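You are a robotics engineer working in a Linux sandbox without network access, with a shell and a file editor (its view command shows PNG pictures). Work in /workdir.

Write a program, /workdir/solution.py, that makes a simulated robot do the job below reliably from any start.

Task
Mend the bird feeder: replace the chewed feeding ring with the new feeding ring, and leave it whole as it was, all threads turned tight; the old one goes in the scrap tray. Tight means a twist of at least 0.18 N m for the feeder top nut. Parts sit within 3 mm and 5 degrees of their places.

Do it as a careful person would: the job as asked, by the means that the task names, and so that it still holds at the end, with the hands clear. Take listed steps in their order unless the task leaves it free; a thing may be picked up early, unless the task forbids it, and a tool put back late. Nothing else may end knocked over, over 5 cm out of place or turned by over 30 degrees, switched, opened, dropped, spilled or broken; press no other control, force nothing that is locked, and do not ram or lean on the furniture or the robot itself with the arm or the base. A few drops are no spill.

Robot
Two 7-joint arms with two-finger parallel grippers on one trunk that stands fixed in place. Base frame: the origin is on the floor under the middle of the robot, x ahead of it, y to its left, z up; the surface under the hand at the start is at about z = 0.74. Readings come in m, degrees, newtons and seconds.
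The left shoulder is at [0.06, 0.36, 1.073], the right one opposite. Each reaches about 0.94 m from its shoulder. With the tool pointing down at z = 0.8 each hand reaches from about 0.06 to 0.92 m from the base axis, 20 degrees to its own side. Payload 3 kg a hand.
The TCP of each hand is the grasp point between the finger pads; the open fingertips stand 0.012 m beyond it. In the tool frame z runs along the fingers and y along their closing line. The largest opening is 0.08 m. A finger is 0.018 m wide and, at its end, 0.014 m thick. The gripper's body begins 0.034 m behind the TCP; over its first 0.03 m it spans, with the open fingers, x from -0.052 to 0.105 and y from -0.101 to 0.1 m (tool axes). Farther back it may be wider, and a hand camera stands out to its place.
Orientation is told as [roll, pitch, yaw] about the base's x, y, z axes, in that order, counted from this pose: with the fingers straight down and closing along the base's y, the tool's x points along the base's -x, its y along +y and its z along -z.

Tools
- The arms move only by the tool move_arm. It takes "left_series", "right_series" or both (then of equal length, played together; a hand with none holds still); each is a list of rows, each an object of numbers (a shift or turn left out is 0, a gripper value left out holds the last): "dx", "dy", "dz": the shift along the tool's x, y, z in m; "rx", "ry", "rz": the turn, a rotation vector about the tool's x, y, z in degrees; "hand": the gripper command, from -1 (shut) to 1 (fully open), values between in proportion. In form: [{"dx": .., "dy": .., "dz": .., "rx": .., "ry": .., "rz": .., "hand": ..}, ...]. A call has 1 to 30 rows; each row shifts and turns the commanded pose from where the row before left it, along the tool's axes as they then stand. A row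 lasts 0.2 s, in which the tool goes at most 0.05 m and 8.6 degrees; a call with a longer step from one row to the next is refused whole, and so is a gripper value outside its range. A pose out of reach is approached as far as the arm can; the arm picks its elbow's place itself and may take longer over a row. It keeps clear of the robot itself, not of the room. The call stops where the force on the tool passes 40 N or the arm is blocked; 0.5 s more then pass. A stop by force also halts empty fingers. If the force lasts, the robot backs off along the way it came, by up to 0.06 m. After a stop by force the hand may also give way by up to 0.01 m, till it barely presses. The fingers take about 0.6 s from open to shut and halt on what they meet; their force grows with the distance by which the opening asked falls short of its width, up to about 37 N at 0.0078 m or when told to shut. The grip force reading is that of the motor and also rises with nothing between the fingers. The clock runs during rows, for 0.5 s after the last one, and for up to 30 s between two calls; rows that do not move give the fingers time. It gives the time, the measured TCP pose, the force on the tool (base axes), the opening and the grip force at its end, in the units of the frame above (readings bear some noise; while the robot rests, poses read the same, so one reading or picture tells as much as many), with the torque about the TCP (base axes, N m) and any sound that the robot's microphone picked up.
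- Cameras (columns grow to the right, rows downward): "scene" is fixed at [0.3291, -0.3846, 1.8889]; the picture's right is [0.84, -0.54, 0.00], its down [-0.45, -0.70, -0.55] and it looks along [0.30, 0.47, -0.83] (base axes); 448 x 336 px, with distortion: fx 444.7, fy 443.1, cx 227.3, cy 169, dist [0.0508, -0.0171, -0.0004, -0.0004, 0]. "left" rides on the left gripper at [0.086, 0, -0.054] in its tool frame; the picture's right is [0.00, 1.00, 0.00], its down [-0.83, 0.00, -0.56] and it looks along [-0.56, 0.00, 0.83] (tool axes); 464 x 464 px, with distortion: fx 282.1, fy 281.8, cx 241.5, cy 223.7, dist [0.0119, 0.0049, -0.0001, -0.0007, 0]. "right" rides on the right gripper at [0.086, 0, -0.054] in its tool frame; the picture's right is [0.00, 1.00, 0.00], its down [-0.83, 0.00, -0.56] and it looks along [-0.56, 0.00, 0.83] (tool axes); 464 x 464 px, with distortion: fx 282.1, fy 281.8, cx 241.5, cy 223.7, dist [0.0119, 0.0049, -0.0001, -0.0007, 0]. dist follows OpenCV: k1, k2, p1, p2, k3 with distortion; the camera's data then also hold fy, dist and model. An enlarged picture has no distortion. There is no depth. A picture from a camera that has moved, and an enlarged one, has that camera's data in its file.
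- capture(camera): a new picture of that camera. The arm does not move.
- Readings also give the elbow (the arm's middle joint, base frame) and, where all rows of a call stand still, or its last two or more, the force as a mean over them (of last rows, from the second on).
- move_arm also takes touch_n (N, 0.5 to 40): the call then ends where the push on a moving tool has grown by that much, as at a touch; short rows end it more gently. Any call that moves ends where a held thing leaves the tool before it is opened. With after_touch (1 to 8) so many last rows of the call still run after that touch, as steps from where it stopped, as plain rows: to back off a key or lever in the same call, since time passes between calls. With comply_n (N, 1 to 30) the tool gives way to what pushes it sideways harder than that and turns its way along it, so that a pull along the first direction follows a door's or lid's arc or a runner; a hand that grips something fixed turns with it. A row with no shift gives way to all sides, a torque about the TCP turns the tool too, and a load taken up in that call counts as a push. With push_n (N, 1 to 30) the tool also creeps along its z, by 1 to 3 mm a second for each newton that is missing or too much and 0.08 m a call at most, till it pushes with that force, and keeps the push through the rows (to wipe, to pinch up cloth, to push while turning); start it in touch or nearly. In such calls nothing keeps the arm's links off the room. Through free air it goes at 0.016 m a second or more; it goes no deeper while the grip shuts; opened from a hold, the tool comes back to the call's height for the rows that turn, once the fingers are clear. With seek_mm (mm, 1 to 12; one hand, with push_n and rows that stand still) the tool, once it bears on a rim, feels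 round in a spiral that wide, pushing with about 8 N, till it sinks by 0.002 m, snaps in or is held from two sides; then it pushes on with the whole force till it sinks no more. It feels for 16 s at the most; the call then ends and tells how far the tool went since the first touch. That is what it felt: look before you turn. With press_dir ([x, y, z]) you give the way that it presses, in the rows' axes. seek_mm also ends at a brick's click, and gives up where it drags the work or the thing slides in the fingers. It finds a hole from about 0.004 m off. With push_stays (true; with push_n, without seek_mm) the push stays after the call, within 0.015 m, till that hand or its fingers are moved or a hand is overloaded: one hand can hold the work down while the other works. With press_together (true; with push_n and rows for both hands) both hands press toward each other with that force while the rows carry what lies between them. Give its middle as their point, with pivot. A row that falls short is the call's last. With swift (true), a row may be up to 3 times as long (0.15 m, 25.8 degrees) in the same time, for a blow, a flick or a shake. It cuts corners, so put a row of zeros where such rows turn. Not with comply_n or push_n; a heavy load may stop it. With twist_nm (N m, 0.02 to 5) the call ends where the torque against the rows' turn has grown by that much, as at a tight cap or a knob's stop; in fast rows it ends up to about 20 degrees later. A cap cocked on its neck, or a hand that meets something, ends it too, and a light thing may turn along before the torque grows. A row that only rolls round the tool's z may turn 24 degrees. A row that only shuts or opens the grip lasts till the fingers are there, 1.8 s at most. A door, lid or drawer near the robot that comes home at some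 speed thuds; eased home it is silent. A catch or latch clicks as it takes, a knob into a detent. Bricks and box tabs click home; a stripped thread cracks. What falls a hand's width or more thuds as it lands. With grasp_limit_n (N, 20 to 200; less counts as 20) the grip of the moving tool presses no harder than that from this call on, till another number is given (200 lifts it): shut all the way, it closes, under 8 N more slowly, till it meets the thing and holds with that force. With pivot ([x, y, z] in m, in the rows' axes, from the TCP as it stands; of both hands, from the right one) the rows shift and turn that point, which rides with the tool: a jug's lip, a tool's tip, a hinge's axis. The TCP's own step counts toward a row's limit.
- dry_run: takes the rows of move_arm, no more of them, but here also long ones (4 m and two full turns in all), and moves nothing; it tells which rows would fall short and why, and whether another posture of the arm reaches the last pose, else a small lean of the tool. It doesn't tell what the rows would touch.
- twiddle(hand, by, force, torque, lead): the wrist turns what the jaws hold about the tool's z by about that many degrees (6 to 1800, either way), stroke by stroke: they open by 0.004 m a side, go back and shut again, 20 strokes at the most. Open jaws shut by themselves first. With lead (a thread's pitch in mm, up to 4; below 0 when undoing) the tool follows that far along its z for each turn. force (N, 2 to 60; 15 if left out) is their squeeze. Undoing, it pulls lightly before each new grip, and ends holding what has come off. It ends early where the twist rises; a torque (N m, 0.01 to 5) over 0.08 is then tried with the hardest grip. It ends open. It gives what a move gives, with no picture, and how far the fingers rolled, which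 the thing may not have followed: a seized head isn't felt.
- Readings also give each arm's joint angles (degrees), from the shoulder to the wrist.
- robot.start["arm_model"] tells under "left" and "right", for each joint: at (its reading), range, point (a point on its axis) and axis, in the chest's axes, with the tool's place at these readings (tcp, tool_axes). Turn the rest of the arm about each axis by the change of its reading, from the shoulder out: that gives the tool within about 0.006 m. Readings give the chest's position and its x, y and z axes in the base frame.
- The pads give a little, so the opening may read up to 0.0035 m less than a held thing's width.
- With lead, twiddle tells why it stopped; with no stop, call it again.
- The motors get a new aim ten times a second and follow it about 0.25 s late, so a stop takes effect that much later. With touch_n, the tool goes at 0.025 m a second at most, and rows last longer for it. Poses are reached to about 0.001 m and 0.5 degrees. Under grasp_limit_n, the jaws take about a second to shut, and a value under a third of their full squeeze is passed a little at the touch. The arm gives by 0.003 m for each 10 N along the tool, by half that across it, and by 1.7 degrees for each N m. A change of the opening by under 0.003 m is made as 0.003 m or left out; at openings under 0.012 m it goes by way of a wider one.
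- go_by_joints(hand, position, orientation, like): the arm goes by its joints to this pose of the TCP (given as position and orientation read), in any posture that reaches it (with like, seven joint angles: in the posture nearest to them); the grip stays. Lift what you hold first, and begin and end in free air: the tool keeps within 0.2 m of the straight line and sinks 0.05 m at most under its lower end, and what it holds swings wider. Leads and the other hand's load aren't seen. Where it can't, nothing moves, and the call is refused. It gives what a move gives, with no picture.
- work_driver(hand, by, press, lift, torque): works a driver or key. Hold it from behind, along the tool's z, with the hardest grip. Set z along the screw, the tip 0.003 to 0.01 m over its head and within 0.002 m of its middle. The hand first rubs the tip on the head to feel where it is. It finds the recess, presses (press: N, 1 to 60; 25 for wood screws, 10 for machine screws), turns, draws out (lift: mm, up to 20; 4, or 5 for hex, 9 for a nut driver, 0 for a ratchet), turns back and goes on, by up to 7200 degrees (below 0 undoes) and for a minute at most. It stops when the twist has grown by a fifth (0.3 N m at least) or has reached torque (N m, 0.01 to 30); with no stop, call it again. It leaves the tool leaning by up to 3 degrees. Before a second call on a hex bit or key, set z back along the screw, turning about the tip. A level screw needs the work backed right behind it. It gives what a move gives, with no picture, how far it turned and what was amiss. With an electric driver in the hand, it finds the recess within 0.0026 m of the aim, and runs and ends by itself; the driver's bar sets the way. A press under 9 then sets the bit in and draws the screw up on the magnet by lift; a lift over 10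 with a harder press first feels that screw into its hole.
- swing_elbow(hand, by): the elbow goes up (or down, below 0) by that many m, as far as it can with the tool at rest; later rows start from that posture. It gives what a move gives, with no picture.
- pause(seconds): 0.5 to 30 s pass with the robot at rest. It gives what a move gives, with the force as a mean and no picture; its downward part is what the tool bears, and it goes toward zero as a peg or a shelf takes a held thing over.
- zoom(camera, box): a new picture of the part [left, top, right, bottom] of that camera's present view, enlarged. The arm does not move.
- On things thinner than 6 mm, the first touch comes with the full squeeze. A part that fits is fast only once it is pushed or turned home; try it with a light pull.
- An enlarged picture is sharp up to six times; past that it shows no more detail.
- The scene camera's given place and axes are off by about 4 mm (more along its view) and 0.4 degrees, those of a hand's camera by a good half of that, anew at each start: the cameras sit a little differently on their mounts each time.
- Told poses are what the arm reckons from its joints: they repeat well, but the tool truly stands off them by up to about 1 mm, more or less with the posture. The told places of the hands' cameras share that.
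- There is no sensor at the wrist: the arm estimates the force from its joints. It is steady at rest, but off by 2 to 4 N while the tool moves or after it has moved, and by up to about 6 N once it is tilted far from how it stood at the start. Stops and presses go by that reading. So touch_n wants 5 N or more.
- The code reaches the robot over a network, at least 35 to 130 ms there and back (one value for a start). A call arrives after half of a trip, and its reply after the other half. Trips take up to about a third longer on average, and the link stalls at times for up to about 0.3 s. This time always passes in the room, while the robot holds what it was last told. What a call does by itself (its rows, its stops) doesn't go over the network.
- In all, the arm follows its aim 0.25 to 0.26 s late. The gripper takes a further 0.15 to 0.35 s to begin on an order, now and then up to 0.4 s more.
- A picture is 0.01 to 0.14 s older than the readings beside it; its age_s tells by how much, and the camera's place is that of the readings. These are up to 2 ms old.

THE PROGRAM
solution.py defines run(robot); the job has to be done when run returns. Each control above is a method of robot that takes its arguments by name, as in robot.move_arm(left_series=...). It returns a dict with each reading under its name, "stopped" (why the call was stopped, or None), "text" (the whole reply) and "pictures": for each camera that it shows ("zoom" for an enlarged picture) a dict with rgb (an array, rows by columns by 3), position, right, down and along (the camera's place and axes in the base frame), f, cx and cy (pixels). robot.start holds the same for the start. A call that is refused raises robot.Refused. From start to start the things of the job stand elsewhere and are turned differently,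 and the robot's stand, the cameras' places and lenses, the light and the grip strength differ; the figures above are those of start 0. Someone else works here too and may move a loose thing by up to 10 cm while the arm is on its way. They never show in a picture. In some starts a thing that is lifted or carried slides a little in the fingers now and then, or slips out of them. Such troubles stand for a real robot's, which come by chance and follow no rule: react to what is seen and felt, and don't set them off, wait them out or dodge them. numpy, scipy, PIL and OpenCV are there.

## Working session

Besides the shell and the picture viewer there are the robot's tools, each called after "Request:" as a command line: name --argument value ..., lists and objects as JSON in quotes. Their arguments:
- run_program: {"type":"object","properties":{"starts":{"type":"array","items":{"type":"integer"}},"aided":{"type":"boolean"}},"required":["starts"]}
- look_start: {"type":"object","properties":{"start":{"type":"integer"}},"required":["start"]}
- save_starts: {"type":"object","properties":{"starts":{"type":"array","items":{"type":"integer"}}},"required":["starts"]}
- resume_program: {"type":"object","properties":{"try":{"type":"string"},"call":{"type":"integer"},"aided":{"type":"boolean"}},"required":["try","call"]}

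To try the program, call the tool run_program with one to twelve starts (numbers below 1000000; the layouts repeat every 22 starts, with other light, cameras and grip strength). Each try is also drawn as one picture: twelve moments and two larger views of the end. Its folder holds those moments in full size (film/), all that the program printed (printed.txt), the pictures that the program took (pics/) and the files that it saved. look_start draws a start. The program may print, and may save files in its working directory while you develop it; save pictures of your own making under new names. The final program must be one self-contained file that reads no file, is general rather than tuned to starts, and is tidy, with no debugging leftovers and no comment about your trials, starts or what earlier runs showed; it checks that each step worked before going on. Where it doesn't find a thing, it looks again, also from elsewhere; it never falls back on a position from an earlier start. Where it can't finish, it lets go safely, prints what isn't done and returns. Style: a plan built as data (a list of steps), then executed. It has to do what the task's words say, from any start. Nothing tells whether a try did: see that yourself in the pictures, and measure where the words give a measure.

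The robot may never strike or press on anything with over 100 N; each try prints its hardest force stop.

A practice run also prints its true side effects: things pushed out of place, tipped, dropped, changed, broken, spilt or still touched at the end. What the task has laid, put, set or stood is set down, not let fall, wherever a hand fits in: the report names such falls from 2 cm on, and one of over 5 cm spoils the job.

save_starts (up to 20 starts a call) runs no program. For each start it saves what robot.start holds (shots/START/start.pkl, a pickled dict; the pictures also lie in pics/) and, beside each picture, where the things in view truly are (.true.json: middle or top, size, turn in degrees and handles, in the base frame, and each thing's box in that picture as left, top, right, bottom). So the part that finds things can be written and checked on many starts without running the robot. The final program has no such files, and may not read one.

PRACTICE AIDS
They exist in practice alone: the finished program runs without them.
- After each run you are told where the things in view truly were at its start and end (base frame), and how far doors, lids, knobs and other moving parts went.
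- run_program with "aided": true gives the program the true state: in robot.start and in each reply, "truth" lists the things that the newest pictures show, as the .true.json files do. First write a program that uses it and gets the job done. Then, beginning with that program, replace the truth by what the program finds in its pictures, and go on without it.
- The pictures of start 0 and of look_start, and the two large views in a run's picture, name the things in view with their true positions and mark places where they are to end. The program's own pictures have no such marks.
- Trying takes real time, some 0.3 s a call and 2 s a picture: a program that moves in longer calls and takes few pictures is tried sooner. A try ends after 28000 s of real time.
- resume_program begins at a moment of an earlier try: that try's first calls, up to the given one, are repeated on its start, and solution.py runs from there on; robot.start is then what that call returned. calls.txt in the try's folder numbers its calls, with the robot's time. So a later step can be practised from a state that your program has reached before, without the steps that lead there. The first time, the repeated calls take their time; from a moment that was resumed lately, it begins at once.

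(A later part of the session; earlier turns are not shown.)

```bash
cd /workdir/dev; cat src/30_vision.py src/35_table.py
```

```text
# ---------------------------------------------------------------- pictures

def camera_pose(picture):
    axes = np.column_stack([picture[k] for k in ('right', 'down', 'along')])
    return Pose(np.array(picture['position'], float), Rotation.from_matrix(axes).as_matrix())


def project(lens, local):
    """Pixels of points given in a camera's axes."""
    x, y = np.moveaxis(local[..., :2] / np.maximum(local[..., 2:], 1e-3), -1, 0)
    if lens.get('dist') is not None:
        k1, k2, p1, p2, _ = lens['dist']
        r2 = np.minimum(x * x + y * y, 2.0)
        gain = 1 + k1 * r2 + k2 * r2 * r2
        x, y = (x * gain + 2 * p1 * x * y + p2 * (r2 + 2 * x * x),
                y * gain + 2 * p2 * x * y + p1 * (r2 + 2 * y * y))
    return np.stack([lens['cx'] + lens['f'] * x, lens['cy'] + lens.get('fy', lens['f']) * y], -1)


def sample(image, pixels):
    """The picture's values at pixels of any array shape."""
    flat = pixels.reshape(-1, 2).astype(np.float32)
    padded = np.resize(flat, (len(flat) // 2000 + 1, 2000, 2))
    values = cv2.remap(image, padded, None, cv2.INTER_LINEAR, borderMode=cv2.BORDER_REPLICATE)
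    return values.reshape(-1, *image.shape[2:])[:len(flat)].reshape(*pixels.shape[:-1], *image.shape[2:])


def in_gripper(points, opening):
    """Which points, in the tool's axes, lie in the fingers or the palm."""
    x, y, z = np.moveaxis(points, -1, 0)
    y, back = np.abs(y) - opening / 2, np.maximum(0, -z - 0.006)
    finger = (np.abs(x) < 0.0115 + 0.2 * back) & (z < 0.0135) & (y > 0.0003) & (y < 0.017 + 1.3 * back)
    return finger | ((z < -0.034) & (np.abs(x) < 0.025))


class View:
    """A picture with its camera's pose and, for a hand's camera, the gripper that may be in the way."""

    def __init__(self, picture, mount_error=None, tool=None, opening=0.0):
        self.lens, self.tool, self.opening = picture, tool, opening
        self.told = camera_pose(picture)
        self.camera = self.told.carry(mount_error or upright(0, 0, 0))
        self.rgb = np.ascontiguousarray(picture['rgb'], np.float32)
        self.tone = np.log(cv2.GaussianBlur(self.rgb, (0, 0), 0.8) + 25)
        self.hsv = cv2.cvtColor(cv2.GaussianBlur(self.rgb, (0, 0), 1.0) / 255, cv2.COLOR_RGB2HSV)
        self.fields = {}

    def pixels(self, points):
        return project(self.lens, self.camera.into(points))

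    def scale(self, point):
        """Pixels to the metre at a point."""
        return self.lens['f'] / max(0.03, self.camera.into(point)[2])

    def framed(self, pixels):
        return np.all((pixels > 3) & (pixels < np.array(self.rgb.shape[1::-1]) - 4), axis=-1)

    def unhidden(self, points, things):
        """Which points neither the things nor the gripper hide."""
        rays = points[:, None] + unit(self.camera.p - points)[:, None] * np.arange(0.001, 0.15, 0.0012)[:, None]
        ahead = self.camera.into(rays)[..., 2] > 0
        hit = np.zeros(ahead.shape, bool)
        for shape, pose in things:
            hit |= shape.blocks(pose.into(rays))
        free = ~(hit & ahead).any(1)
        return free & self.past_gripper(points) if self.tool else free

    def past_gripper(self, points):
        reach = np.minimum(np.linalg.norm(points - self.camera.p, axis=1)[:, None], np.arange(0.06, 0.14, 0.003))
        rays = self.camera.p + unit(points - self.camera.p)[:, None] * reach[..., None]
        return ~in_gripper(self.tool.into(rays), self.opening).any(1)

    def is_colour(self, colour):
        (h0, h1), (s0, s1), (v0, v1) = COLOURS[colour]
        h, s, v = np.moveaxis(self.hsv, -1, 0)
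        return (((h - h0) % 360 <= h1 - h0) & (s >= s0) & (s <= s1) & (v >= v0) & (v <= v1)).astype(np.float32)

    def share(self, colour, points, unseen=0):
        """For each row of points, the share of those in the picture that have the colour."""
        pixels = self.pixels(points)
        seen = self.framed(pixels)
        count = seen.sum(-1)
        return np.where(count >= 6, (sample(self.is_colour(colour), pixels) * seen).sum(-1) / (count + 1e-9), unseen)

    def on_wood(self, shape, spots):
        """The share of bare table round a thing that would stand at each of the spots."""
        return self.share('wood', spots[:, None] + around(shape.radius + 0.035, 0.0, np.arange(24) * np.pi / 12))

    def edge_field(self, blur):
        """Edge direction (as a doubled angle) times a strength that levels off at 1."""
        blur = round(max(0.3, blur), 1)
        if blur not in self.fields:
            gy, gx = np.gradient(cv2.GaussianBlur(self.tone, (0, 0), blur), axis=(0, 1))
            xx, yy, xy = (gx * gx).sum(2), (gy * gy).sum(2), (gx * gy).sum(2)
            floor = 4 * np.median(xx + yy) + (0.012 / max(1.0, blur)) ** 2
            self.fields[blur] = np.dstack([xx - yy, 2 * xy]) / (xx + yy + floor)[..., None]
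        return self.fields[blur]

    def outline(self, model, others):
        """The visible edge points of placed shapes, and their normals in the picture."""
        points, tangents = [], []
        for shape, pose in model:
            p, t = shape.edges(pose.into(self.camera.p))
            points.append(pose.out(p))
            tangents.append(t @ pose.R.T)
        points, tangents = np.vstack(points), np.vstack(tangents)
        keep = self.unhidden(points, model + others)
        along = unit(self.pixels(points + 1e-4 * tangents) - self.pixels(points))
        return points[keep], along[keep, ::-1] * [1, -1]

    def nearest_edges(self, pixels, normals, reach):
        """For each pixel: how far along its normal the likeliest edge lies, and how clear it is."""
        steps = np.arange(-int(2 * reach) - 3, int(2 * reach) + 4) / 2
        line = pixels[:, None] + normals[:, None] * steps[:, None]
        aside = normals[:, None, ::-1] * [1.5, -1.5]
        profile = sum(sample(self.tone, line + k * aside) for k in (-1, 0, 1)) / 3
        slope = np.linalg.norm(profile[:, 2:] - profile[:, :-2], axis=2)
        left, mid, right = slope[:, :-2], slope[:, 1:-1], slope[:, 2:]
        steps = steps[2:-2]
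        clarity = mid ** 2 / (mid ** 2 + 0.04 ** 2) * ((mid >= left) & (mid > right))
        best = np.arange(len(pixels)), np.argmax(clarity * mid ** 0.3 * np.exp(-(steps / reach) ** 2), axis=1)
        bend = np.minimum(left[best] - 2 * mid[best] + right[best], -1e-9)
        return steps[best[1]] + np.clip((left[best] - right[best]) / bend, -1, 1) / 4, clarity[best]


def placed(group, pose):
    """A group is a list of (shape, height over the group's foot); this gives each shape its pose."""
    return [(shape, pose.shifted(pose.axis * lift)) for shape, lift in group]


def scores(view, group, pose, others, offsets, step):
    """How well edges and colours bear out the group at each offset from a pose: (edges, colours)."""
    model = placed(group, pose)
    points, normals = view.outline(model, others)
    useful = view.framed(view.pixels(points + offsets[::len(offsets) // 30 + 1, None])).any(0)
    keep = np.flatnonzero(useful)[::useful.sum() // 140 + 1]
    pixels = view.pixels(points[keep] + offsets[:, None])
    nx, ny = normals[keep].T
    field = sample(view.edge_field(0.4 * step * view.scale(pose.p + UP * group[-1][1])), pixels)
    seen = view.framed(pixels)
    agree = (field[..., 0] * (nx * nx - ny * ny) + field[..., 1] * 2 * nx * ny) * seen
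    edges = agree.sum(1) / np.maximum(seen.sum(1), max(36, 0.5 * len(keep)))
    colours = np.ones(len(offsets))
    for shape, place in model:
        if shape.colour:
            skin = place.out(shape.skin(shape.radius / 3))
            skin = skin[view.unhidden(skin, model + others)]
            colours = np.minimum(colours, view.share(shape.colour, skin[::len(skin) // 40 + 1] + offsets[:, None], 1))
    return edges, colours


def fit(views, group, pose, others, slack, reach=0.002, calibrate=False):
    """Slide a group onto the edges in the views.

    slack: how far it may plausibly be off (level, in height, in lean, in yaw; m and degrees).
    With calibrate, the error of the camera's mount is fitted as well. Gives (pose, mount error).
    """
    level, height, lean, yaw = slack
    spread = np.r_[level, level, height, np.radians([lean, lean, yaw]),
                   np.array([0.003] * 3 + [0.005] * 3) * (1 if calibrate else 1e-6)]
    change = np.zeros(12)
    for shrink in (1, 0.6, 0.35, 0.2, 0.2):
        rows, gaps, clarities, widths = [], [], [], []
        for view in views:
            points, normals = view.outline(placed(group, pose), others)
            keep = view.framed(view.pixels(points))
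            points, normals = points[keep], normals[keep]
            if not len(points):
                continue
            pixels, local = view.pixels(points), view.camera.into(points)
            width = max(1.5, reach * shrink * view.scale(points.mean(0)))
            gap, clarity = view.nearest_edges(pixels, normals, width)
            pull = np.column_stack([((project(view.lens, local + 1e-5 * e) - pixels) * normals).sum(1) * 1e5
                                    for e in np.eye(3)])
            world = pull @ view.camera.R.T
            rows.append(np.hstack([world, np.cross(points - pose.p, world), -pull, -np.cross(local, pull)]))
            gaps.append(gap), clarities.append(clarity), widths.append(np.full(len(gap), width))
        if not rows:
            break
        rows, gaps, clarities, widths = np.vstack(rows) * spread, *map(np.concatenate, (gaps, clarities, widths))
        step = np.zeros(12)
        for soft in (1.0, 0.6, 0.4, 0.3):
            weight = clarities / (1 + ((gaps - rows @ step) / (soft * widths)) ** 2) ** 2 / (0.8 * widths) ** 2
            step = np.linalg.solve(rows.T @ (rows * weight[:, None]) + np.eye(12), rows.T @ (weight * gaps) - change)
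        change += step
        step *= spread
        pose = Pose(pose.p + step[:3], spin(step[3:6]) @ pose.R)
        for view in views:
            view.camera = view.camera.carry(Pose(step[6:9], spin(step[9:])))
    return pose, views[0].told.inverse().carry(views[0].camera)


def peaks(offsets, values, apart, count):
    """Indices of the best values that lie some way apart."""
    values, best = values.copy(), []
    while len(best) < count and np.isfinite(values).any():
        best.append(np.argmax(values))
        values[np.linalg.norm(offsets - offsets[best[-1]], axis=1) < apart] = -np.inf
    return best


def locate(view, group, guesses, others, radius, slack, on_table=False):
    """The pose of the group within a radius of one of the guesses, or None."""
    size = max(shape.radius for shape, _ in group)
    step = min(max(radius / 14, 0.0005), size / 6, 0.006)
    offsets, rough = disc(radius, step), []
    for guess in guesses:
        edges, colours = scores(view, group, guess, others, offsets, step)
        merit = edges + 0.5 * np.minimum(colours, 0.6)
        if on_table:
            merit -= view.on_wood(group[0][0], guess.p + offsets) < 0.3
        rough += [(merit[i], guess.shifted(offsets[i])) for i in peaks(offsets, merit, size / 2, 2)]
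    rough.sort(key=lambda r: -r[0])
    best, best_merit = None, 0
    for merit, pose in rough[:3]:
        if merit < max(0.2, rough[0][0] - 0.15):
            break
        fine = max(step / 3, 0.0004)
        offsets = disc(5 * fine, fine)
        pose = pose.shifted(offsets[np.argmax(scores(view, group, pose, others, offsets, fine)[0])])
        pose = fit([view], group, pose, others, slack, min(0.002, size / 4))[0]
        edges, colours = (s[0] for s in scores(view, group, pose, others, np.zeros((1, 3)), 0.0004))
        NOTE('locate', view, group, pose, others, edges, colours)
        merit = edges + 0.5 * min(colours, 0.6)
        if edges > group[0][0].least_edges and colours > 0.25 and merit > best_merit:
            best, best_merit = pose, merit
    return best


def likely_spots(view, shape, level):
    """Where on the table the shape's colour shows with bare wood round it."""
    spots = lattice(np.arange(0.3, 1.0, 0.012), np.arange(-0.6, 0.7, 0.012), [level])
    inside = disc(0.8 * shape.radius, shape.radius / 3) + UP * shape.height / 2
    merit = view.share(shape.colour, spots[:, None] + inside) * np.minimum(view.on_wood(shape, spots), 0.6)
    return [spots[i] for i in peaks(spots, merit, 0.07, 4) if merit[i] > 0.08]


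class Table:
    """A map of the bare table top, and of whatever unknown things stand on it."""
    CELL, CORNER, CELLS = 0.005, np.array([0.2, -0.75]), (200, 310)
    TALL = 0.28

    def __init__(self, level, views, things, seed):
        self.level = level
        spots = lattice(*(np.arange(n) * self.CELL + c for n, c in zip(self.CELLS, self.CORNER)), [level])
        bare = np.zeros(len(spots), bool)
        for view in views:
            wood = view.is_colour('wood')
            for shape, pose in things:
                hull = cv2.convexHull(np.clip(view.pixels(pose.out(shape.skin(0.01))), -2000, 2000).astype(np.int32))
                cv2.fillConvexPoly(wood, hull, 0)
            pixels = view.pixels(spots)
            bare |= view.framed(pixels) & (view.camera.into(spots)[:, 2] > 0.05) & (sample(wood, pixels) > 0.5)
        for shape, pose in things:
            bare |= np.linalg.norm((spots - pose.p)[:, :2], axis=1) < shape.radius + 0.015
        bare = self.sift(self.sift(bare.reshape(self.CELLS), cv2.MORPH_CLOSE, 3), cv2.MORPH_OPEN, 11)
        labels = cv2.connectedComponents(bare, connectivity=4)[1]
        bare = self.sift(labels == labels[self.cell(seed[None])], cv2.MORPH_CLOSE, 7)
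        top = cv2.fillConvexPoly(np.zeros_like(bare), cv2.convexHull(cv2.findNonZero(bare)), 1)
        unknown = self.sift(top > bare, cv2.MORPH_OPEN, 11)
        self.to_edge = cv2.distanceTransform(bare, cv2.DIST_L2, 5) * self.CELL
        self.to_unknown = np.minimum(cv2.distanceTransform(1 - unknown, cv2.DIST_L2, 5), 200) * self.CELL
        self.spots = spots.reshape(*self.CELLS, 3)[::4, ::4].reshape(-1, 3)

    @staticmethod
    def sift(mask, how, size):
        return cv2.morphologyEx(mask.astype(np.uint8), how, cv2.getStructuringElement(cv2.MORPH_ELLIPSE, (size, size)))

    def cell(self, points):
        return tuple(np.clip(np.round((points[:, :2] - self.CORNER) / self.CELL), 0, np.array(self.CELLS) - 1)
                     .astype(int).T)

    def room(self, points):
        """How far points are from the nearest end of the bare top."""
        return self.to_edge[self.cell(points)]

    def distance(self, points):
        """How far points are from the unknown things, which are taken to be tall."""
        return np.hypot(self.to_unknown[self.cell(points)], np.maximum(0, points[:, 2] - self.level - self.TALL))
```

```bash
cd /workdir/dev; cat src/40_arms.py; cat dbg.py
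```

```text
# ---------------------------------------------------------------- arms and hands

def tool_axes(yaw, tilt=0.0):
    """Fingers down, then tilted with the camera going up, then turned about the vertical (degrees)."""
    return spin(UP * np.radians(yaw)) @ spin([0, np.radians(tilt), 0]) @ FINGERS_DOWN


def yaw_of(R, near):
    return near + (np.degrees(np.arctan2(-R[0, 1], R[1, 1])) - near + 180) % 360 - 180


class Stance(namedtuple('Stance', 'pose yaw')):
    """A pose of the tool, and its yaw counted through whole turns of the wrist."""

    def shifted(self, by):
        return Stance(self.pose.shifted(by), self.yaw)

    def toward(self, goal, share):
        """Part of the way to another stance. The wrist turns before it tilts, and rises before it turns back."""
        a, b = (spin(-UP * np.radians(s.yaw)) @ s.pose.R for s in (self, goal))
        eased = share ** 2 if b[2, 2] > a[2, 2] else 1 - (1 - share) ** 2
        yaw = self.yaw + share * (goal.yaw - self.yaw)
        R = spin(UP * np.radians(yaw)) @ a @ spin(eased * Rotation.from_matrix(a.T @ b).as_rotvec())
        return Stance(Pose(self.pose.p + share * (goal.pose.p - self.pose.p), R), yaw)


def plain(x, y, z, yaw=0.0, tilt=0.0):
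    return Stance(Pose(np.array([x, y, z], float), tool_axes(yaw, tilt)), yaw)


class Grip(namedtuple('Grip', 'tilt height back width')):
    """A way to hold a part: the tool's tilt, its point over the part's foot and behind its axis, the width held."""

    @property
    def held(self):
        return Pose(np.array([self.back, 0, self.height]), tool_axes(0, self.tilt)).inverse()

    def stance(self, part, yaw, held=None):
        """The tool's stance when it holds the part at that pose."""
        held = held or self.held
        R = tool_axes(yaw, self.tilt)
        now = R @ held.axis
        R = spin(unit(np.cross(now, part.axis)) * np.arccos(np.clip(now @ part.axis, -1, 1))) @ R
        return Stance(Pose(part.p - R @ held.p, R), yaw)

    def standoff(self, stance):
        """From where the open hand looks at the part and comes in."""
        return stance.shifted(UP * 0.06 - stance.pose.axis * [0.035, 0.035, 0])


def box(xs, ys, zs):
    points = lattice(*(np.linspace(lo, hi, int((hi - lo) / 0.02) + 2) for lo, hi in (xs, ys, zs)))
    return points[np.any((points == points.min(0)) | (points == points.max(0)), axis=1)]


PALM = np.vstack([box((-0.021, 0.021), (-0.102, 0.102), (-0.107, -0.036)),
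                  box((-0.052, -0.028), (-0.02, 0.02), (-0.085, -0.049)),
                  box((0.072, 0.109), (-0.013, 0.013), (-0.087, -0.053)),
                  *(around(0.048, z, np.arange(12) * np.pi / 6) for z in np.arange(-0.11, -0.25, -0.03))])
BALL = unit(box((-0.01, 0.015), (-0.01, 0.015), (-0.01, 0.015)) - 0.0025)


def hand_points(opening):
    finger = np.vstack([box((-0.009, 0.009), (0, 0.014), (-0.008, 0.012)),
                        box((-0.011, 0.011), (0.008, 0.027), (-0.036, -0.025))]) + [0, opening / 2, 0]
    return np.vstack([PALM, finger, finger * [1, -1, 1]])


class Arm:
    """The arm's joint model, to tell what it can reach."""

    def __init__(self, start, name):
        model = start['arm_model'][name]
        chest = Pose(np.array(start['chest position']), np.array(start['chest axes']).T)
        self.zero = np.radians(model['at'])
        self.low, self.high = np.radians(model['range']).T
        self.points, self.axes = chest.out(model['point']), unit(np.array(model['axis']) @ chest.R.T)
        self.tool = chest.carry(Pose(np.array(model['tcp']), Rotation.from_matrix(model['tool_axes']).as_matrix().T))
        self.home = Stance(self.tool, yaw_of(self.tool.R, 0))

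    def forward(self, angles):
        frame, points, axes = upright(0, 0, 0), [], []
        for point, axis, R in zip(self.points, self.axes, spin(self.axes * (angles - self.zero)[:, None])):
            points.append(frame.out(point)), axes.append(frame.R @ axis)
            frame = frame.carry(Pose(point - R @ point, R))
        return frame.carry(self.tool), np.array(points), np.array(axes)

    def may_reach(self, point):
        """A quick test that a point on the table lies comfortably within the arm's range."""
        return 0.38 < np.linalg.norm((point - self.points[0])[:2]) < 0.73

    def reach(self, stance):
        """(Least room to a joint limit in degrees, points on the wrist and forearm), or None if out of reach."""
        angles, middle, half = self.zero, (self.low + self.high) / 2, (self.high - self.low) / 2
        for k in range(1, 33):
            goal = self.home.toward(stance, min(1, k / 16)).pose
            tool, points, axes = self.forward(angles)
            error = np.r_[goal.p - tool.p, 0.3 * Rotation.from_matrix(goal.R @ tool.R.T).as_rotvec()]
            jacobian = np.vstack([np.cross(axes, tool.p - points).T, 0.3 * axes.T])
            inverse = jacobian.T @ np.linalg.inv(jacobian @ jacobian.T + 3e-4 * np.eye(6))
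            ease = (np.eye(7) - inverse @ jacobian) @ (-0.3 * ((angles - middle) / half) ** 5) * (k < 26)
            angles = np.clip(angles + np.clip(inverse @ error + ease, -0.5, 0.5), self.low, self.high)
        if np.linalg.norm(error) > 0.001:
            return None
        room = np.degrees(np.minimum(angles - self.low, self.high - angles).min())
        centres = points[4] + np.array([0, 0.25, 0.5])[:, None] * (points[3] - points[4])
        return room, (centres[:, None] + 0.065 * BALL).reshape(-1, 3)


class Dropped(Trouble):
    """The part has left the fingers."""


class Hand:
    """One hand: its moves, its camera and what it holds."""

    def __init__(self, robot, name):
        self.robot, self.name, self.side = robot, name, 1 if name == 'left' else -1
        self.arm = Arm(robot.start, name)
        self.part = self.grip = self.held = self.mount_error = None
        self.aim = self.arm.home
        self.read(robot.start)
        self.aim = self.stance
        self.lens = robot.start['pictures'][name]
        self.mount = self.pose.inverse().carry(camera_pose(self.lens))

    def read(self, reply):
        R = Rotation.from_euler('xyz', reply[self.name + '_orientation'], degrees=True).as_matrix() @ FINGERS_DOWN
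        self.pose = Pose(np.array(reply[self.name + '_position']), R)
        self.stance = Stance(self.pose, yaw_of(R, self.aim.yaw))
        self.opening = reply[self.name + '_gripper_width']
        self.force = np.array(reply[self.name + '_contact_force'])
        self.torque = np.array(reply[self.name + '_wrist_torque'])
        self.roll = reply[self.name + '_joint angles'][6]

    def play(self, rows, end, **options):
        """Run rows that lead to a stance. True if a touch or a twist, as asked for, ended them early."""
        start, roll = self.stance.yaw, self.roll
        reply = self.robot.move_arm(**{self.name + '_series': rows}, **options)
        stopped, self.aim = reply['stopped'] or '', end
        self.read(reply)
        if stopped:
            self.stance = Stance(self.pose, yaw_of(self.pose.R, start + self.roll - roll))
        NOTE('move', self, reply, options)
        askew = np.degrees(Rotation.from_matrix(end.pose.R.T @ self.pose.R).magnitude())
        if stopped or np.linalg.norm(end.pose.p - self.pose.p) > 0.002 or askew > 1.5:
            self.aim = self.stance
        if self.part and ('left the tool' in stopped or self.opening < 0.6 * self.grip.width):
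            raise Dropped(f'the {self.part} slipped out of the fingers')
        if 'passed its limit' in stopped or (stopped and not options):
            raise Trouble(f'the {self.name} arm was stopped: {stopped}')
        return bool(stopped)

    def go(self, *stances, step=0.04, turn=8.0, **options):
        """Move through stances in steps of that size (m, degrees). True if stopped by a touch or a twist."""
        way = [self.aim]
        for goal in stances:
            start, count = way[-1], 1
            while True:
                leg = [start.toward(goal, k / count) for k in range(count + 1)]
                moves = [self.row(a, b) for a, b in zip(leg, leg[1:])]
                excess = max(max(np.linalg.norm(m[:3]) / step, np.linalg.norm(m[3:]) / turn) for m in moves)
                excess = max(excess, abs(goal.yaw - start.yaw) / count / turn)
                if excess <= 1.001:
                    break
                count = max(count + 1, int(count * excess))
            way += leg[1:]
        way.append(way[-1])
        for first in range(0, len(way) - 1, 30):
            part = way[first:first + 31]
            rows = [dict(zip(('dx', 'dy', 'dz', 'rx', 'ry', 'rz'), self.row(a, b).tolist()))
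                    for a, b in zip(part, part[1:])]
            if self.play(rows, part[-1], **options):
                return True
        return False

    @staticmethod
    def row(a, b):
        move = a.pose.inverse().carry(b.pose)
        return np.r_[move.p, Rotation.from_matrix(move.R).as_rotvec(degrees=True)]

    def corrected(self, goal):
        """The stance to aim for so that the tool, which lags its aim a little, comes to the goal."""
        return Stance(Pose(goal.pose.p + self.aim.pose.p - self.pose.p,
                           self.aim.pose.R @ self.pose.R.T @ goal.pose.R), goal.yaw)

    def settle(self, goal, within):
        """Come to a stance closely, from just above, since the joints stick in very small moves."""
        self.go(goal, step=0.02)
        for _ in range(4):
            miss = goal.pose.p - self.pose.p
            askew = np.degrees(Rotation.from_matrix(goal.pose.R.T @ self.pose.R).magnitude())
            if np.linalg.norm(miss[:2]) <= within and abs(miss[2]) < 0.0015 and askew < 0.7:
                return
            aim = self.corrected(goal)
            self.go(aim.shifted(UP * 0.006), aim, step=0.003)
        if np.linalg.norm(goal.pose.p - self.pose.p) > 0.004:
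            raise Trouble(f'the {self.name} arm does not reach')

    def roll_to(self, yaw, rise=0.0, turn=22.0, **options):
        """Turn about the fingers' own axis, rising along it meanwhile."""
        by = yaw - self.aim.yaw
        count = int(abs(by) / turn) + 1
        rows = [{'rz': -by / count, 'dz': -rise / count}] * count
        end = self.aim.pose.carry(Pose(-UP * rise, spin(-UP * np.radians(by))))
        return self.play(rows, Stance(end, yaw), **options)

    def open(self, width=0.08):
        self.part = None
        self.play([{'hand': float(min(1, width / 0.04 - 1))}], self.aim)

    def shut(self, part, grip):
        self.play([{'hand': -1}], self.aim)
        if abs(self.opening - grip.width) > 0.004:
            raise Trouble(f'the fingers did not get the {part}')
        self.part, self.grip, self.held = part, grip, grip.held

    def look(self, points=None):
        """A picture of the hand's camera, enlarged on the points if there are any."""
        if points is None:
            picture = self.robot.capture(camera=self.name)['pictures'][self.name]
        else:
            size = np.array(self.lens['rgb'].shape[1::-1])
            pixels = project(self.lens, self.pose.carry(self.mount).into(points))
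            half = np.clip(np.ptp(pixels, axis=0).max() / 2 + 10, size.min() / 12, size.min() / 2)
            centre = np.clip((pixels.min(0) + pixels.max(0)) / 2, half, size - half)
            frame = [int(v) for v in (*(centre - half), *(centre + half))]
            picture = self.robot.zoom(camera=self.name, box=frame)['pictures']['zoom']
        return View(picture, self.mount_error, self.pose, self.opening)




# ======== dev only
import time, pickle, traceback
np.set_printoptions(precision=4, suppress=True, linewidth=220)
TRUE = {'dish':'bird feeder dish','old ring':'chewed feeding ring','new ring':'new feeding ring','tube':'seed tube','collar':'tube collar','roof':'feeder roof','nut':'feeder top nut','tray':'scrap tray'}
MID = {'dish':.0806,'old ring':.018,'new ring':.018,'tube':.04,'collar':.009,'roof':.022,'nut':.012,'tray':.015}
class Spy:
    def __init__(s, robot): s.r=robot; s.start=robot.start; s.Refused=robot.Refused; s.truth={}; s.n=0; s.t=0; s.fresh=set()
    def __getattr__(s, k):
        def f(**kw):
            r=getattr(s.r,k)(**kw); s.n+=1; s.t=r.get('clock',s.t)
            if r.get('pictures'): s.fresh={t['name'] for t in r.get('truth') or []}
            for t in r.get('truth') or []: s.truth[t['name']]=t
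            return r
        return f
SPY=None; LAST=[]; SHEET=[]
def say(*a): print('[%d %.0fs]'%(SPY.n,SPY.t),*a)
def err(name,pose):
    n='dish' if name=='tip' else name; t=SPY.truth.get(TRUE[n])
    if not t or not pose: return ''
    c=pose.out(UP*(MID[n]-(SEAT['tip'] if name=='tip' else 0)))
    return 'err %s tilt %s yaw %s%s'%(np.round((c-t['centre'])*1000,1),t.get('tilt'),t['yaw'],'' if TRUE[n] in SPY.fresh else ' (stale)')
def keep(name,pose):
    sc=' '.join('%.2f/%.2f'%l[4:] for l in LAST)
    if LAST:
        view,group,p,others,e,c=next((l for l in LAST if l[2] is pose),LAST[0])
        im=np.ascontiguousarray(view.rgb.astype(np.uint8))
        for u in view.pixels(view.outline(placed(group,p),others)[0]): cv2.circle(im,tuple(np.clip(np.round(u),-999,999).astype(int).tolist()),1,(0,255,255) if pose else (255,0,255),-1)
        cv2.putText(im,'%d %s %.2f/%.2f'%(SPY.n,name,e,c),(4,22),0,0.75,(255,255,0),2); SHEET.append(cv2.resize(im,(310,310),interpolation=cv2.INTER_AREA))
    LAST.clear(); return sc
def flush():
    for k in range(0,len(SHEET),30):
        ims=SHEET[k:k+30]; ims=ims+[ims[0]*0]*(-len(ims)%6)
        cv2.imwrite('fits%d.jpg'%(k//30),np.vstack([np.hstack(ims[i:i+6]) for i in range(0,len(ims),6)])[...,::-1])
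def snapshot(job):
    return dict(n=SPY.n,at={k:(v.p.tolist(),v.R.tolist()) for k,v in job.at.items()},stack=list(job.stack),level=job.level,table=job.table and dict(job.table.__dict__),
        hands=[dict(name=h.name,part=h.part,grip=h.grip and tuple(h.grip),held=h.held and tuple(h.held),me=h.mount_error and tuple(h.mount_error),yaw=h.aim.yaw) for h in job.hands])
SNAPS={}
def NOTE(kind,*a):
    if kind=='locate': LAST.append(a)
    elif kind=='move':
        h,r,o=a
        if VERBOSE or r['stopped'] or o or np.linalg.norm(h.aim.pose.p-h.pose.p)>0.003:
            say('  mv',h.name[0],h.pose.p,'yaw %.0f'%h.stance.yaw,'d',np.round((h.pose.p-h.aim.pose.p)*1000,1),'F',h.force,'T',h.torque,'w',h.opening,o or '',(r['stopped'] or '')[:110])
    elif kind=='found': j,n=a[:2]; keep(n,None); say('found',n,j.at[n].p,'lean %.1f'%j.at[n].lean,a[2:],err(n,j.at[n]))
    elif kind=='seen': j,n,p=a; say(' seen',n,p and p.p,p and 'lean %.1f'%p.lean,keep(n,p),err(n,p))
    elif kind=='held':
        j,h,p=a; d=p and h.pose.carry(h.grip.held)
        say(' held',h.part,p and ('off %s tilt %.1f'%(np.round(d.into(p.p)*1000,1),np.degrees(np.arccos(min(1,d.axis@p.axis))))),keep(h.part,p),err(h.part,p))
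    elif kind=='calibrated': j,e,ag=a; LAST.clear(); say('calib',e.p*1000,np.degrees(Rotation.from_matrix(e.R).as_rotvec()),np.round(ag,2),j.at['dish'].p,'lean %.1f'%j.at['dish'].lean,err('dish',j.at['dish']))
    elif kind=='map':
        j=a[0]; t=j.table; im=np.zeros((*t.CELLS,3),np.uint8); im[t.to_edge>0]=(90,160,200); im[t.to_unknown==0]=(0,0,255)
        for s,p in j.things(): cv2.circle(im,tuple(int(v[0]) for v in t.cell(p.p[None])[::-1]),int(s.radius/t.CELL),(255,255,255))
        cv2.imwrite('map.png',im[::-1,::-1])
    elif kind=='lowered': j,h,g,o=a; say(' lowered',h.part,np.round(g.into(h.pose.carry(h.held).p)*1000,1))
    elif kind=='seated': say(' seated',a[1],np.round(a[2]*1000,1),'%.1f'%a[3])
    elif kind=='gap': say(' gap %.2f'%(a[1]*1000))
    elif kind=='spot': say(' spot',a[1],a[2].p)
    elif kind=='step':
        say('STEP',a[1],'cpu %.0f'%time.process_time()); SNAPS[a[1]]=snapshot(a[0]); pickle.dump(SNAPS,open('snaps.pkl','wb'))
    else: say(kind,*a)
_run=run
def run(robot):
    global SPY
    SPY=Spy(robot)
    try: _run(SPY)
    except Exception: print(traceback.format_exc())
    flush()
VERBOSE=False
```

```bash
cd /workdir/dev; cat src/50_bench.py
```

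```text
# ---------------------------------------------------------------- the bench: what is where

# The rod stands too tall for a hand over the rings and the tube, so these are held from the side.
GRIPS = {
    'nut': Grip(0, 0.014, 0, 0.0255),
    'roof': Grip(0, 0.0365, 0, 0.0245),
    'collar': Grip(0, 0.0195, 0, 0.0525),
    'tube': Grip(65, 0.063, 0.0035, 0.047),
    'old ring': Grip(65, 0.036, 0.0035, 0.0555),
    'new ring': Grip(65, 0.036, 0.0035, 0.0555),
}
RING_FROM_ABOVE = [Grip(0, 0.026, 0, 0.0555), Grip(-22, 0.027, 0, 0.0555)]
LOOKOUTS = [(0.42, 0.42), (0.62, 0.40), (0.60, 0.14), (0.42, 0.16)]
REST = (0.36, 0.46)
STANDING, CLOSE_UP, IN_HAND = (0.01, 0.003, 1.5, 10), (0.003, 0.002, 1.0, 3), (0.003, 0.003, 2.5, 1)

Approach = namedtuple('Approach', 'merit hand grip stance')


class Bench:
    """Finds the things, keeps track of them, and plans where hands and parts have room."""

    def __init__(self, robot):
        self.robot = robot
        self.hands = [Hand(robot, 'left'), Hand(robot, 'right')]
        self.level, self.table = 0.74, None
        self.stack = ['dish', 'rod', 'old ring', 'tube', 'collar', 'roof', 'nut']
        self.at = {}

    # -- what is known

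    def things(self, without=()):
        poses = {**self.at, **{h.part: h.pose.carry(h.held) for h in self.hands if h.part}}
        return [(SHAPES[name], pose) for name, pose in poses.items() if name not in without]

    def seat(self, name):
        dish = self.at['dish']
        return Pose(dish.out(UP * SEAT[name]), dish.R)

    def members(self, name):
        return list(self.stack) if name == 'dish' else [name]

    def group(self, name):
        if name != 'dish':
            return [(SHAPES[name], 0.0)]
        shown = [n for n in self.stack if n in ('dish', 'rod') or n in self.stack[-2:]]
        return [(SHAPES[n], self.at['dish'].into(self.at[n].p)[2] if n in self.at else SEAT[n]) for n in shown]

    def note(self, name, pose):
        """Record where a thing was seen; the dish takes its stack along. Gives how far it is from the record."""
        if pose.lean < 0.8:
            pose = Pose(pose.p, spin(UP * np.arctan2(pose.R[1, 0], pose.R[0, 0])))
        old = self.at.get(name)
        if name == 'dish':
            for n in self.stack[1:]:
                self.at[n] = pose.carry(old.inverse().carry(self.at[n]) if old else upright(0, 0, SEAT[n]))
        self.at[name] = pose
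        return np.linalg.norm(pose.p - old.p) if old else np.inf

    # -- looking

    def lookout(self, hand, x, y):
        self.travel(hand, plain(x, y * hand.side, self.level + 0.32))
        return hand.look()

    def rest(self, hand):
        if np.linalg.norm(hand.pose.p[:2] - np.array(REST) * [1, hand.side]) > 0.03:
            yaw, tilt = (110 * hand.side, hand.grip.tilt) if hand.part and hand.grip.tilt > 45 else (0, 0)
            self.travel(hand, plain(REST[0], REST[1] * hand.side, self.level + 0.3, yaw, tilt))

    def scene(self):
        return View(self.robot.capture(camera='scene')['pictures']['scene'])

    def spot_in(self, view, name):
        """Look for a thing that stands anywhere on the table."""
        shape = SHAPES[name]
        spots = likely_spots(view, shape, self.level) if shape.colour else []
        if name in self.at:
            spots += list(self.at[name].p * [1, 1, 0] + UP * self.level + disc(0.15, 0.07))
        yaws = np.radians(np.arange(0, 180, 15)) if name == 'tray' else [0]
        guesses = [Pose(spot, spin(UP * yaw)) for spot in spots[:4 if name == 'tray' else None] for yaw in yaws]
        return locate(view, self.group(name), guesses, self.things(self.members(name)), 0.05, STANDING, True)

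    def survey(self):
        """Find the feeder, the new ring and the tray, and map the table."""
        views = []
        for hand in self.hands:
            hand.go(hand.stance.shifted(UP * max(0, self.level + 0.3 - hand.pose.p[2])))
        for hand in self.hands[::-1]:
            self.clear_for(hand)
            views += [self.lookout(hand, *spot) for spot in LOOKOUTS]
        self.rest(self.hands[0])
        views.append(self.scene())
        for name in ('dish', 'new ring', 'tray'):
            found = [p for p in (self.spot_in(view, name) for view in views) if p]
            if not found:
                raise Trouble(f'the {name} is nowhere to be seen')
            votes = [sum(np.linalg.norm(p.p - q.p) < 0.02 for q in found) for p in found]
            self.note(name, found[int(np.argmax(votes))])
            NOTE('found', self, name, len(found), max(votes))
        self.table = Table(self.level, views[:-1], self.things(), self.at['dish'].p)
        NOTE('map', self)
        self.hands.sort(key=lambda h: -h.side * (self.at['dish'].p[1] + self.at['new ring'].p[1]))

    def search(self, hand, name):
        """Find a thing that is not where it was: from here, then from the lookouts, then from the scene camera."""
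        def views():
            yield hand.look()
            for other in sorted(self.hands, key=lambda h: (bool(h.part), -h.side * self.at[name].p[1])):
                if not other.part:
                    self.clear_for(other)
                    for spot in sorted(LOOKOUTS, key=lambda s: np.hypot(*(self.at[name].p[:2] - [s[0] + 0.1, s[1] * other.side]))):
                        yield self.lookout(other, *spot)
                self.rest(other)
            yield self.scene()
        for view in views():
            pose = self.spot_in(view, name)
            if pose:
                self.note(name, pose)
                NOTE('found', self, name, 1, 1)
                return
        raise Trouble(f'the {name} is nowhere to be seen')

    def close_up(self, hand, name, radius=0.008):
        """Measure a thing where it is thought to be. Gives how far off it was, or None if it is not there."""
        guess, group = self.at[name], self.group(name)
        view = hand.look(np.vstack([pose.out(shape.skin(0.01)) for shape, pose in placed(group, guess)]))
        pose = locate(view, group, [guess], self.things(self.members(name)), radius, CLOSE_UP)
        NOTE('seen', self, name, pose)
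        return self.note(name, pose) if pose else None

    def inspect(self, hand):
        """Measure how the part sits in the fingers. Gives its pose."""
        name, guess = hand.part, hand.pose.carry(hand.held)
        view = hand.look(np.vstack([guess.out(SHAPES[name].skin(0.01)) - UP * sag for sag in (0, 0.005)]))
        for sags, tilts in (((-0.002, 0, 0.002, 0.005), (0,)), (np.arange(-0.006, 0.02, 0.003), (-16, -8, 0, 8, 16))):
            guesses = [hand.pose.carry(Pose(np.zeros(3), spin([0, np.radians(tilt), 0]))).carry(hand.held)
                       .shifted(-UP * sag) for sag in sags for tilt in tilts]
            pose = locate(view, self.group(name), guesses, self.things([name]), 0.004, IN_HAND)
            NOTE('held', self, hand, pose)
            if pose:
                hand.held = hand.pose.inverse().carry(pose)
                return pose
        raise Trouble(f'the {name} does not show between the fingers')

    def calibrate(self):
        """Learn how the working hand's camera really sits, by seeing the roof from several sides."""
        hand, roof = self.hands[0], self.group('roof')
        self.clear_for(hand)
        views, seen = [], []
        for yaw, tilt, height in ((-100, 0, 0.26), (-10, 0, 0.22), (75, 0, 0.22), (110, 50, 0.25)):
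            x, y, _ = self.at['dish'].p
            stance = plain(x, y, self.level + height, yaw * hand.side, tilt)
            self.travel(hand, stance.shifted(-stance.pose.axis * [0.08, 0.08, 0]))
            views.append(hand.look(self.at['roof'].out(around(0.085, 0.01, np.arange(12) * np.pi / 6))))
            seen.append(locate(views[-1], roof, [self.at['roof']], self.things(['roof']), 0.015, STANDING))
            if not seen[-1] or np.linalg.norm(seen[-1].p - seen[0].p) > 0.012:
                self.search(hand, 'dish')
                raise Trouble('the feeder is not where it was')
            self.note('dish', seen[-1].shifted(-seen[-1].axis * SEAT['roof']))
        pose = Pose(np.mean([p.p for p in seen], axis=0), seen[-1].R)
        for reach in (0.006, 0.002):
            pose, error = fit(views, roof, pose, self.things(['roof']), STANDING, reach, calibrate=True)
            self.note('dish', pose.shifted(-pose.axis * SEAT['roof']))
        agreement = [scores(v, roof, pose, self.things(['roof']), np.zeros((1, 3)), 0.0006)[0][0] for v in views]
        NOTE('calibrated', self, error, agreement)
        if min(agreement) < 0.3:
            raise Trouble('the pictures of the feeder do not agree')
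        hand.mount_error = error
        self.level = self.table.level = self.at['dish'].p[2] - 0.075 * np.sin(np.radians(self.at['dish'].lean))

    # -- room to move

    def clearance(self, points, without=()):
        gaps = [shape.distance(pose.into(points)).min() for shape, pose in self.things(without)
                if np.linalg.norm(points[:, :2] - pose.p[:2], axis=1).min() < shape.radius + 0.08]
        return min([0.06, *gaps, self.table.distance(points).min() if self.table else 1])

    def clear_for(self, hand):
        for other in self.hands:
            if other is not hand:
                self.rest(other)

    def travel(self, hand, goal):
        """Go up as far as the things on the way call for, across, and down to the stance."""
        points = hand_points(hand.opening)
        if hand.part:
            points = np.vstack([points, hand.held.out(SHAPES[hand.part].skin(0.015))])
        way = np.vstack([(lambda p: p.shifted(-UP * p.p[2]).out(points))(hand.aim.toward(goal, k / 14).pose)
                         for k in range(15)])
        height = max(hand.aim.pose.p[2], goal.pose.p[2])
        while height < self.level + 0.3 and self.clearance(way + UP * height, [hand.part]) < 0.025:
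            height += 0.01
        corners = [s.shifted(UP * (height - s.pose.p[2])) for s in (hand.aim, goal)]
        corners = [c for c, s in zip(corners, (hand.aim, goal)) if height - s.pose.p[2] > 0.001]
        hand.go(*corners, goal, step=0.035 if hand.part else 0.045)

    def yaws(self, hand, grip):
        return np.arange(80, 150, 10) * hand.side if grip.tilt > 45 else np.arange(-180, 100, 15)

    def approach(self, hands, grips, pose, without, held=None, room=0.006):
        """The best way for one of the hands to hold a part at a pose, or None."""
        options = []
        for hand, grip in itertools.product(hands, grips):
            points = hand_points(grip.width + 0.014 if held else 0.08)
            for yaw in self.yaws(hand, grip):
                stance = grip.stance(pose, yaw, held)
                cloud = stance.pose.out(points)
                gap = min(self.clearance(c, without) for c in (cloud, grip.standoff(stance).pose.out(points)))
                liked = 110 * hand.side if grip.tilt > 45 else 0
                if gap >= room and cloud[:, 2].min() > self.level + 0.001:
                    merit = min(gap, 0.03) - 0.0001 * abs(yaw - liked) - 0.01 * (grips.index(grip) + hands.index(hand))
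                    options.append(Approach(merit, hand, grip, stance))
        for option in sorted(options, key=lambda o: -o.merit):
            hand, stance = option.hand, option.stance
            reach = hand.arm.reach(stance)
            if (reach and reach[0] > 8 and reach[1][:, 2].min() > self.level + 0.015
                    and self.clearance(reach[1], [hand.part]) > 0.005
                    and hand.arm.reach(stance.shifted(UP * (0.2 if option.grip.tilt > 45 else 0.1)))):
                return option
        return None

    def lanes(self, name):
        """The room that the hand will need for the two rings, as points."""
        lanes = [np.array([[0, 0, 9.0]])]
        for ring, pose, without in (('old ring', self.seat('old ring'), self.stack),
                                    ('new ring', self.at.get('new ring'), ['new ring'])):
            if pose and 'new ring' not in self.stack and (ring, name) != ('new ring', 'new ring'):
                way = (self.approach(self.hands[:1], [GRIPS[ring]], pose, [*without, name]) or
                       self.approach(self.hands[:1], RING_FROM_ABOVE, pose, [*self.stack[2:], ring, name]))
                if way:
                    lanes += [s.pose.out(hand_points(0.08)) for s in (way.stance, way.grip.standoff(way.stance))]
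        return np.vstack(lanes)

    def parking(self, hand, name, grip, near, taker=None, avoid=()):
        """A free spot on the table, near a point, where the hand can put a part and it can be taken again."""
        shape, lanes = SHAPES[name], self.lanes(name)
        spots = self.table.spots * [1, 1, 0] + UP * self.level
        room = self.table.room(spots) - shape.radius
        for thing, pose in self.things([name]):
            room = np.minimum(room, np.linalg.norm((spots - pose.p)[:, :2], axis=1) - thing.radius - shape.radius)
        for spot in avoid:
            room = np.minimum(room, np.linalg.norm(spots - spot, axis=1) - 0.05)
        cost = np.linalg.norm((spots - near)[:, :2], axis=1) - 2 * np.minimum(room, 0.06)
        for margin in (0.025, 0.012):
            for spot in spots[room > margin][np.argsort(cost[room > margin])][:600]:
                pose = upright(*spot)
                if shape.distance(pose.into(lanes)).min() < margin or not hand.arm.may_reach(spot):
                    continue
                if taker and not taker[0].arm.may_reach(spot):
                    continue
                if (self.approach([hand], [grip], pose, [name], room=margin) and
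                        (not taker or self.approach([taker[0]], taker[1], pose, [name], room=margin))):
                    return pose
        raise Trouble(f'there is no free spot for the {name}')
```

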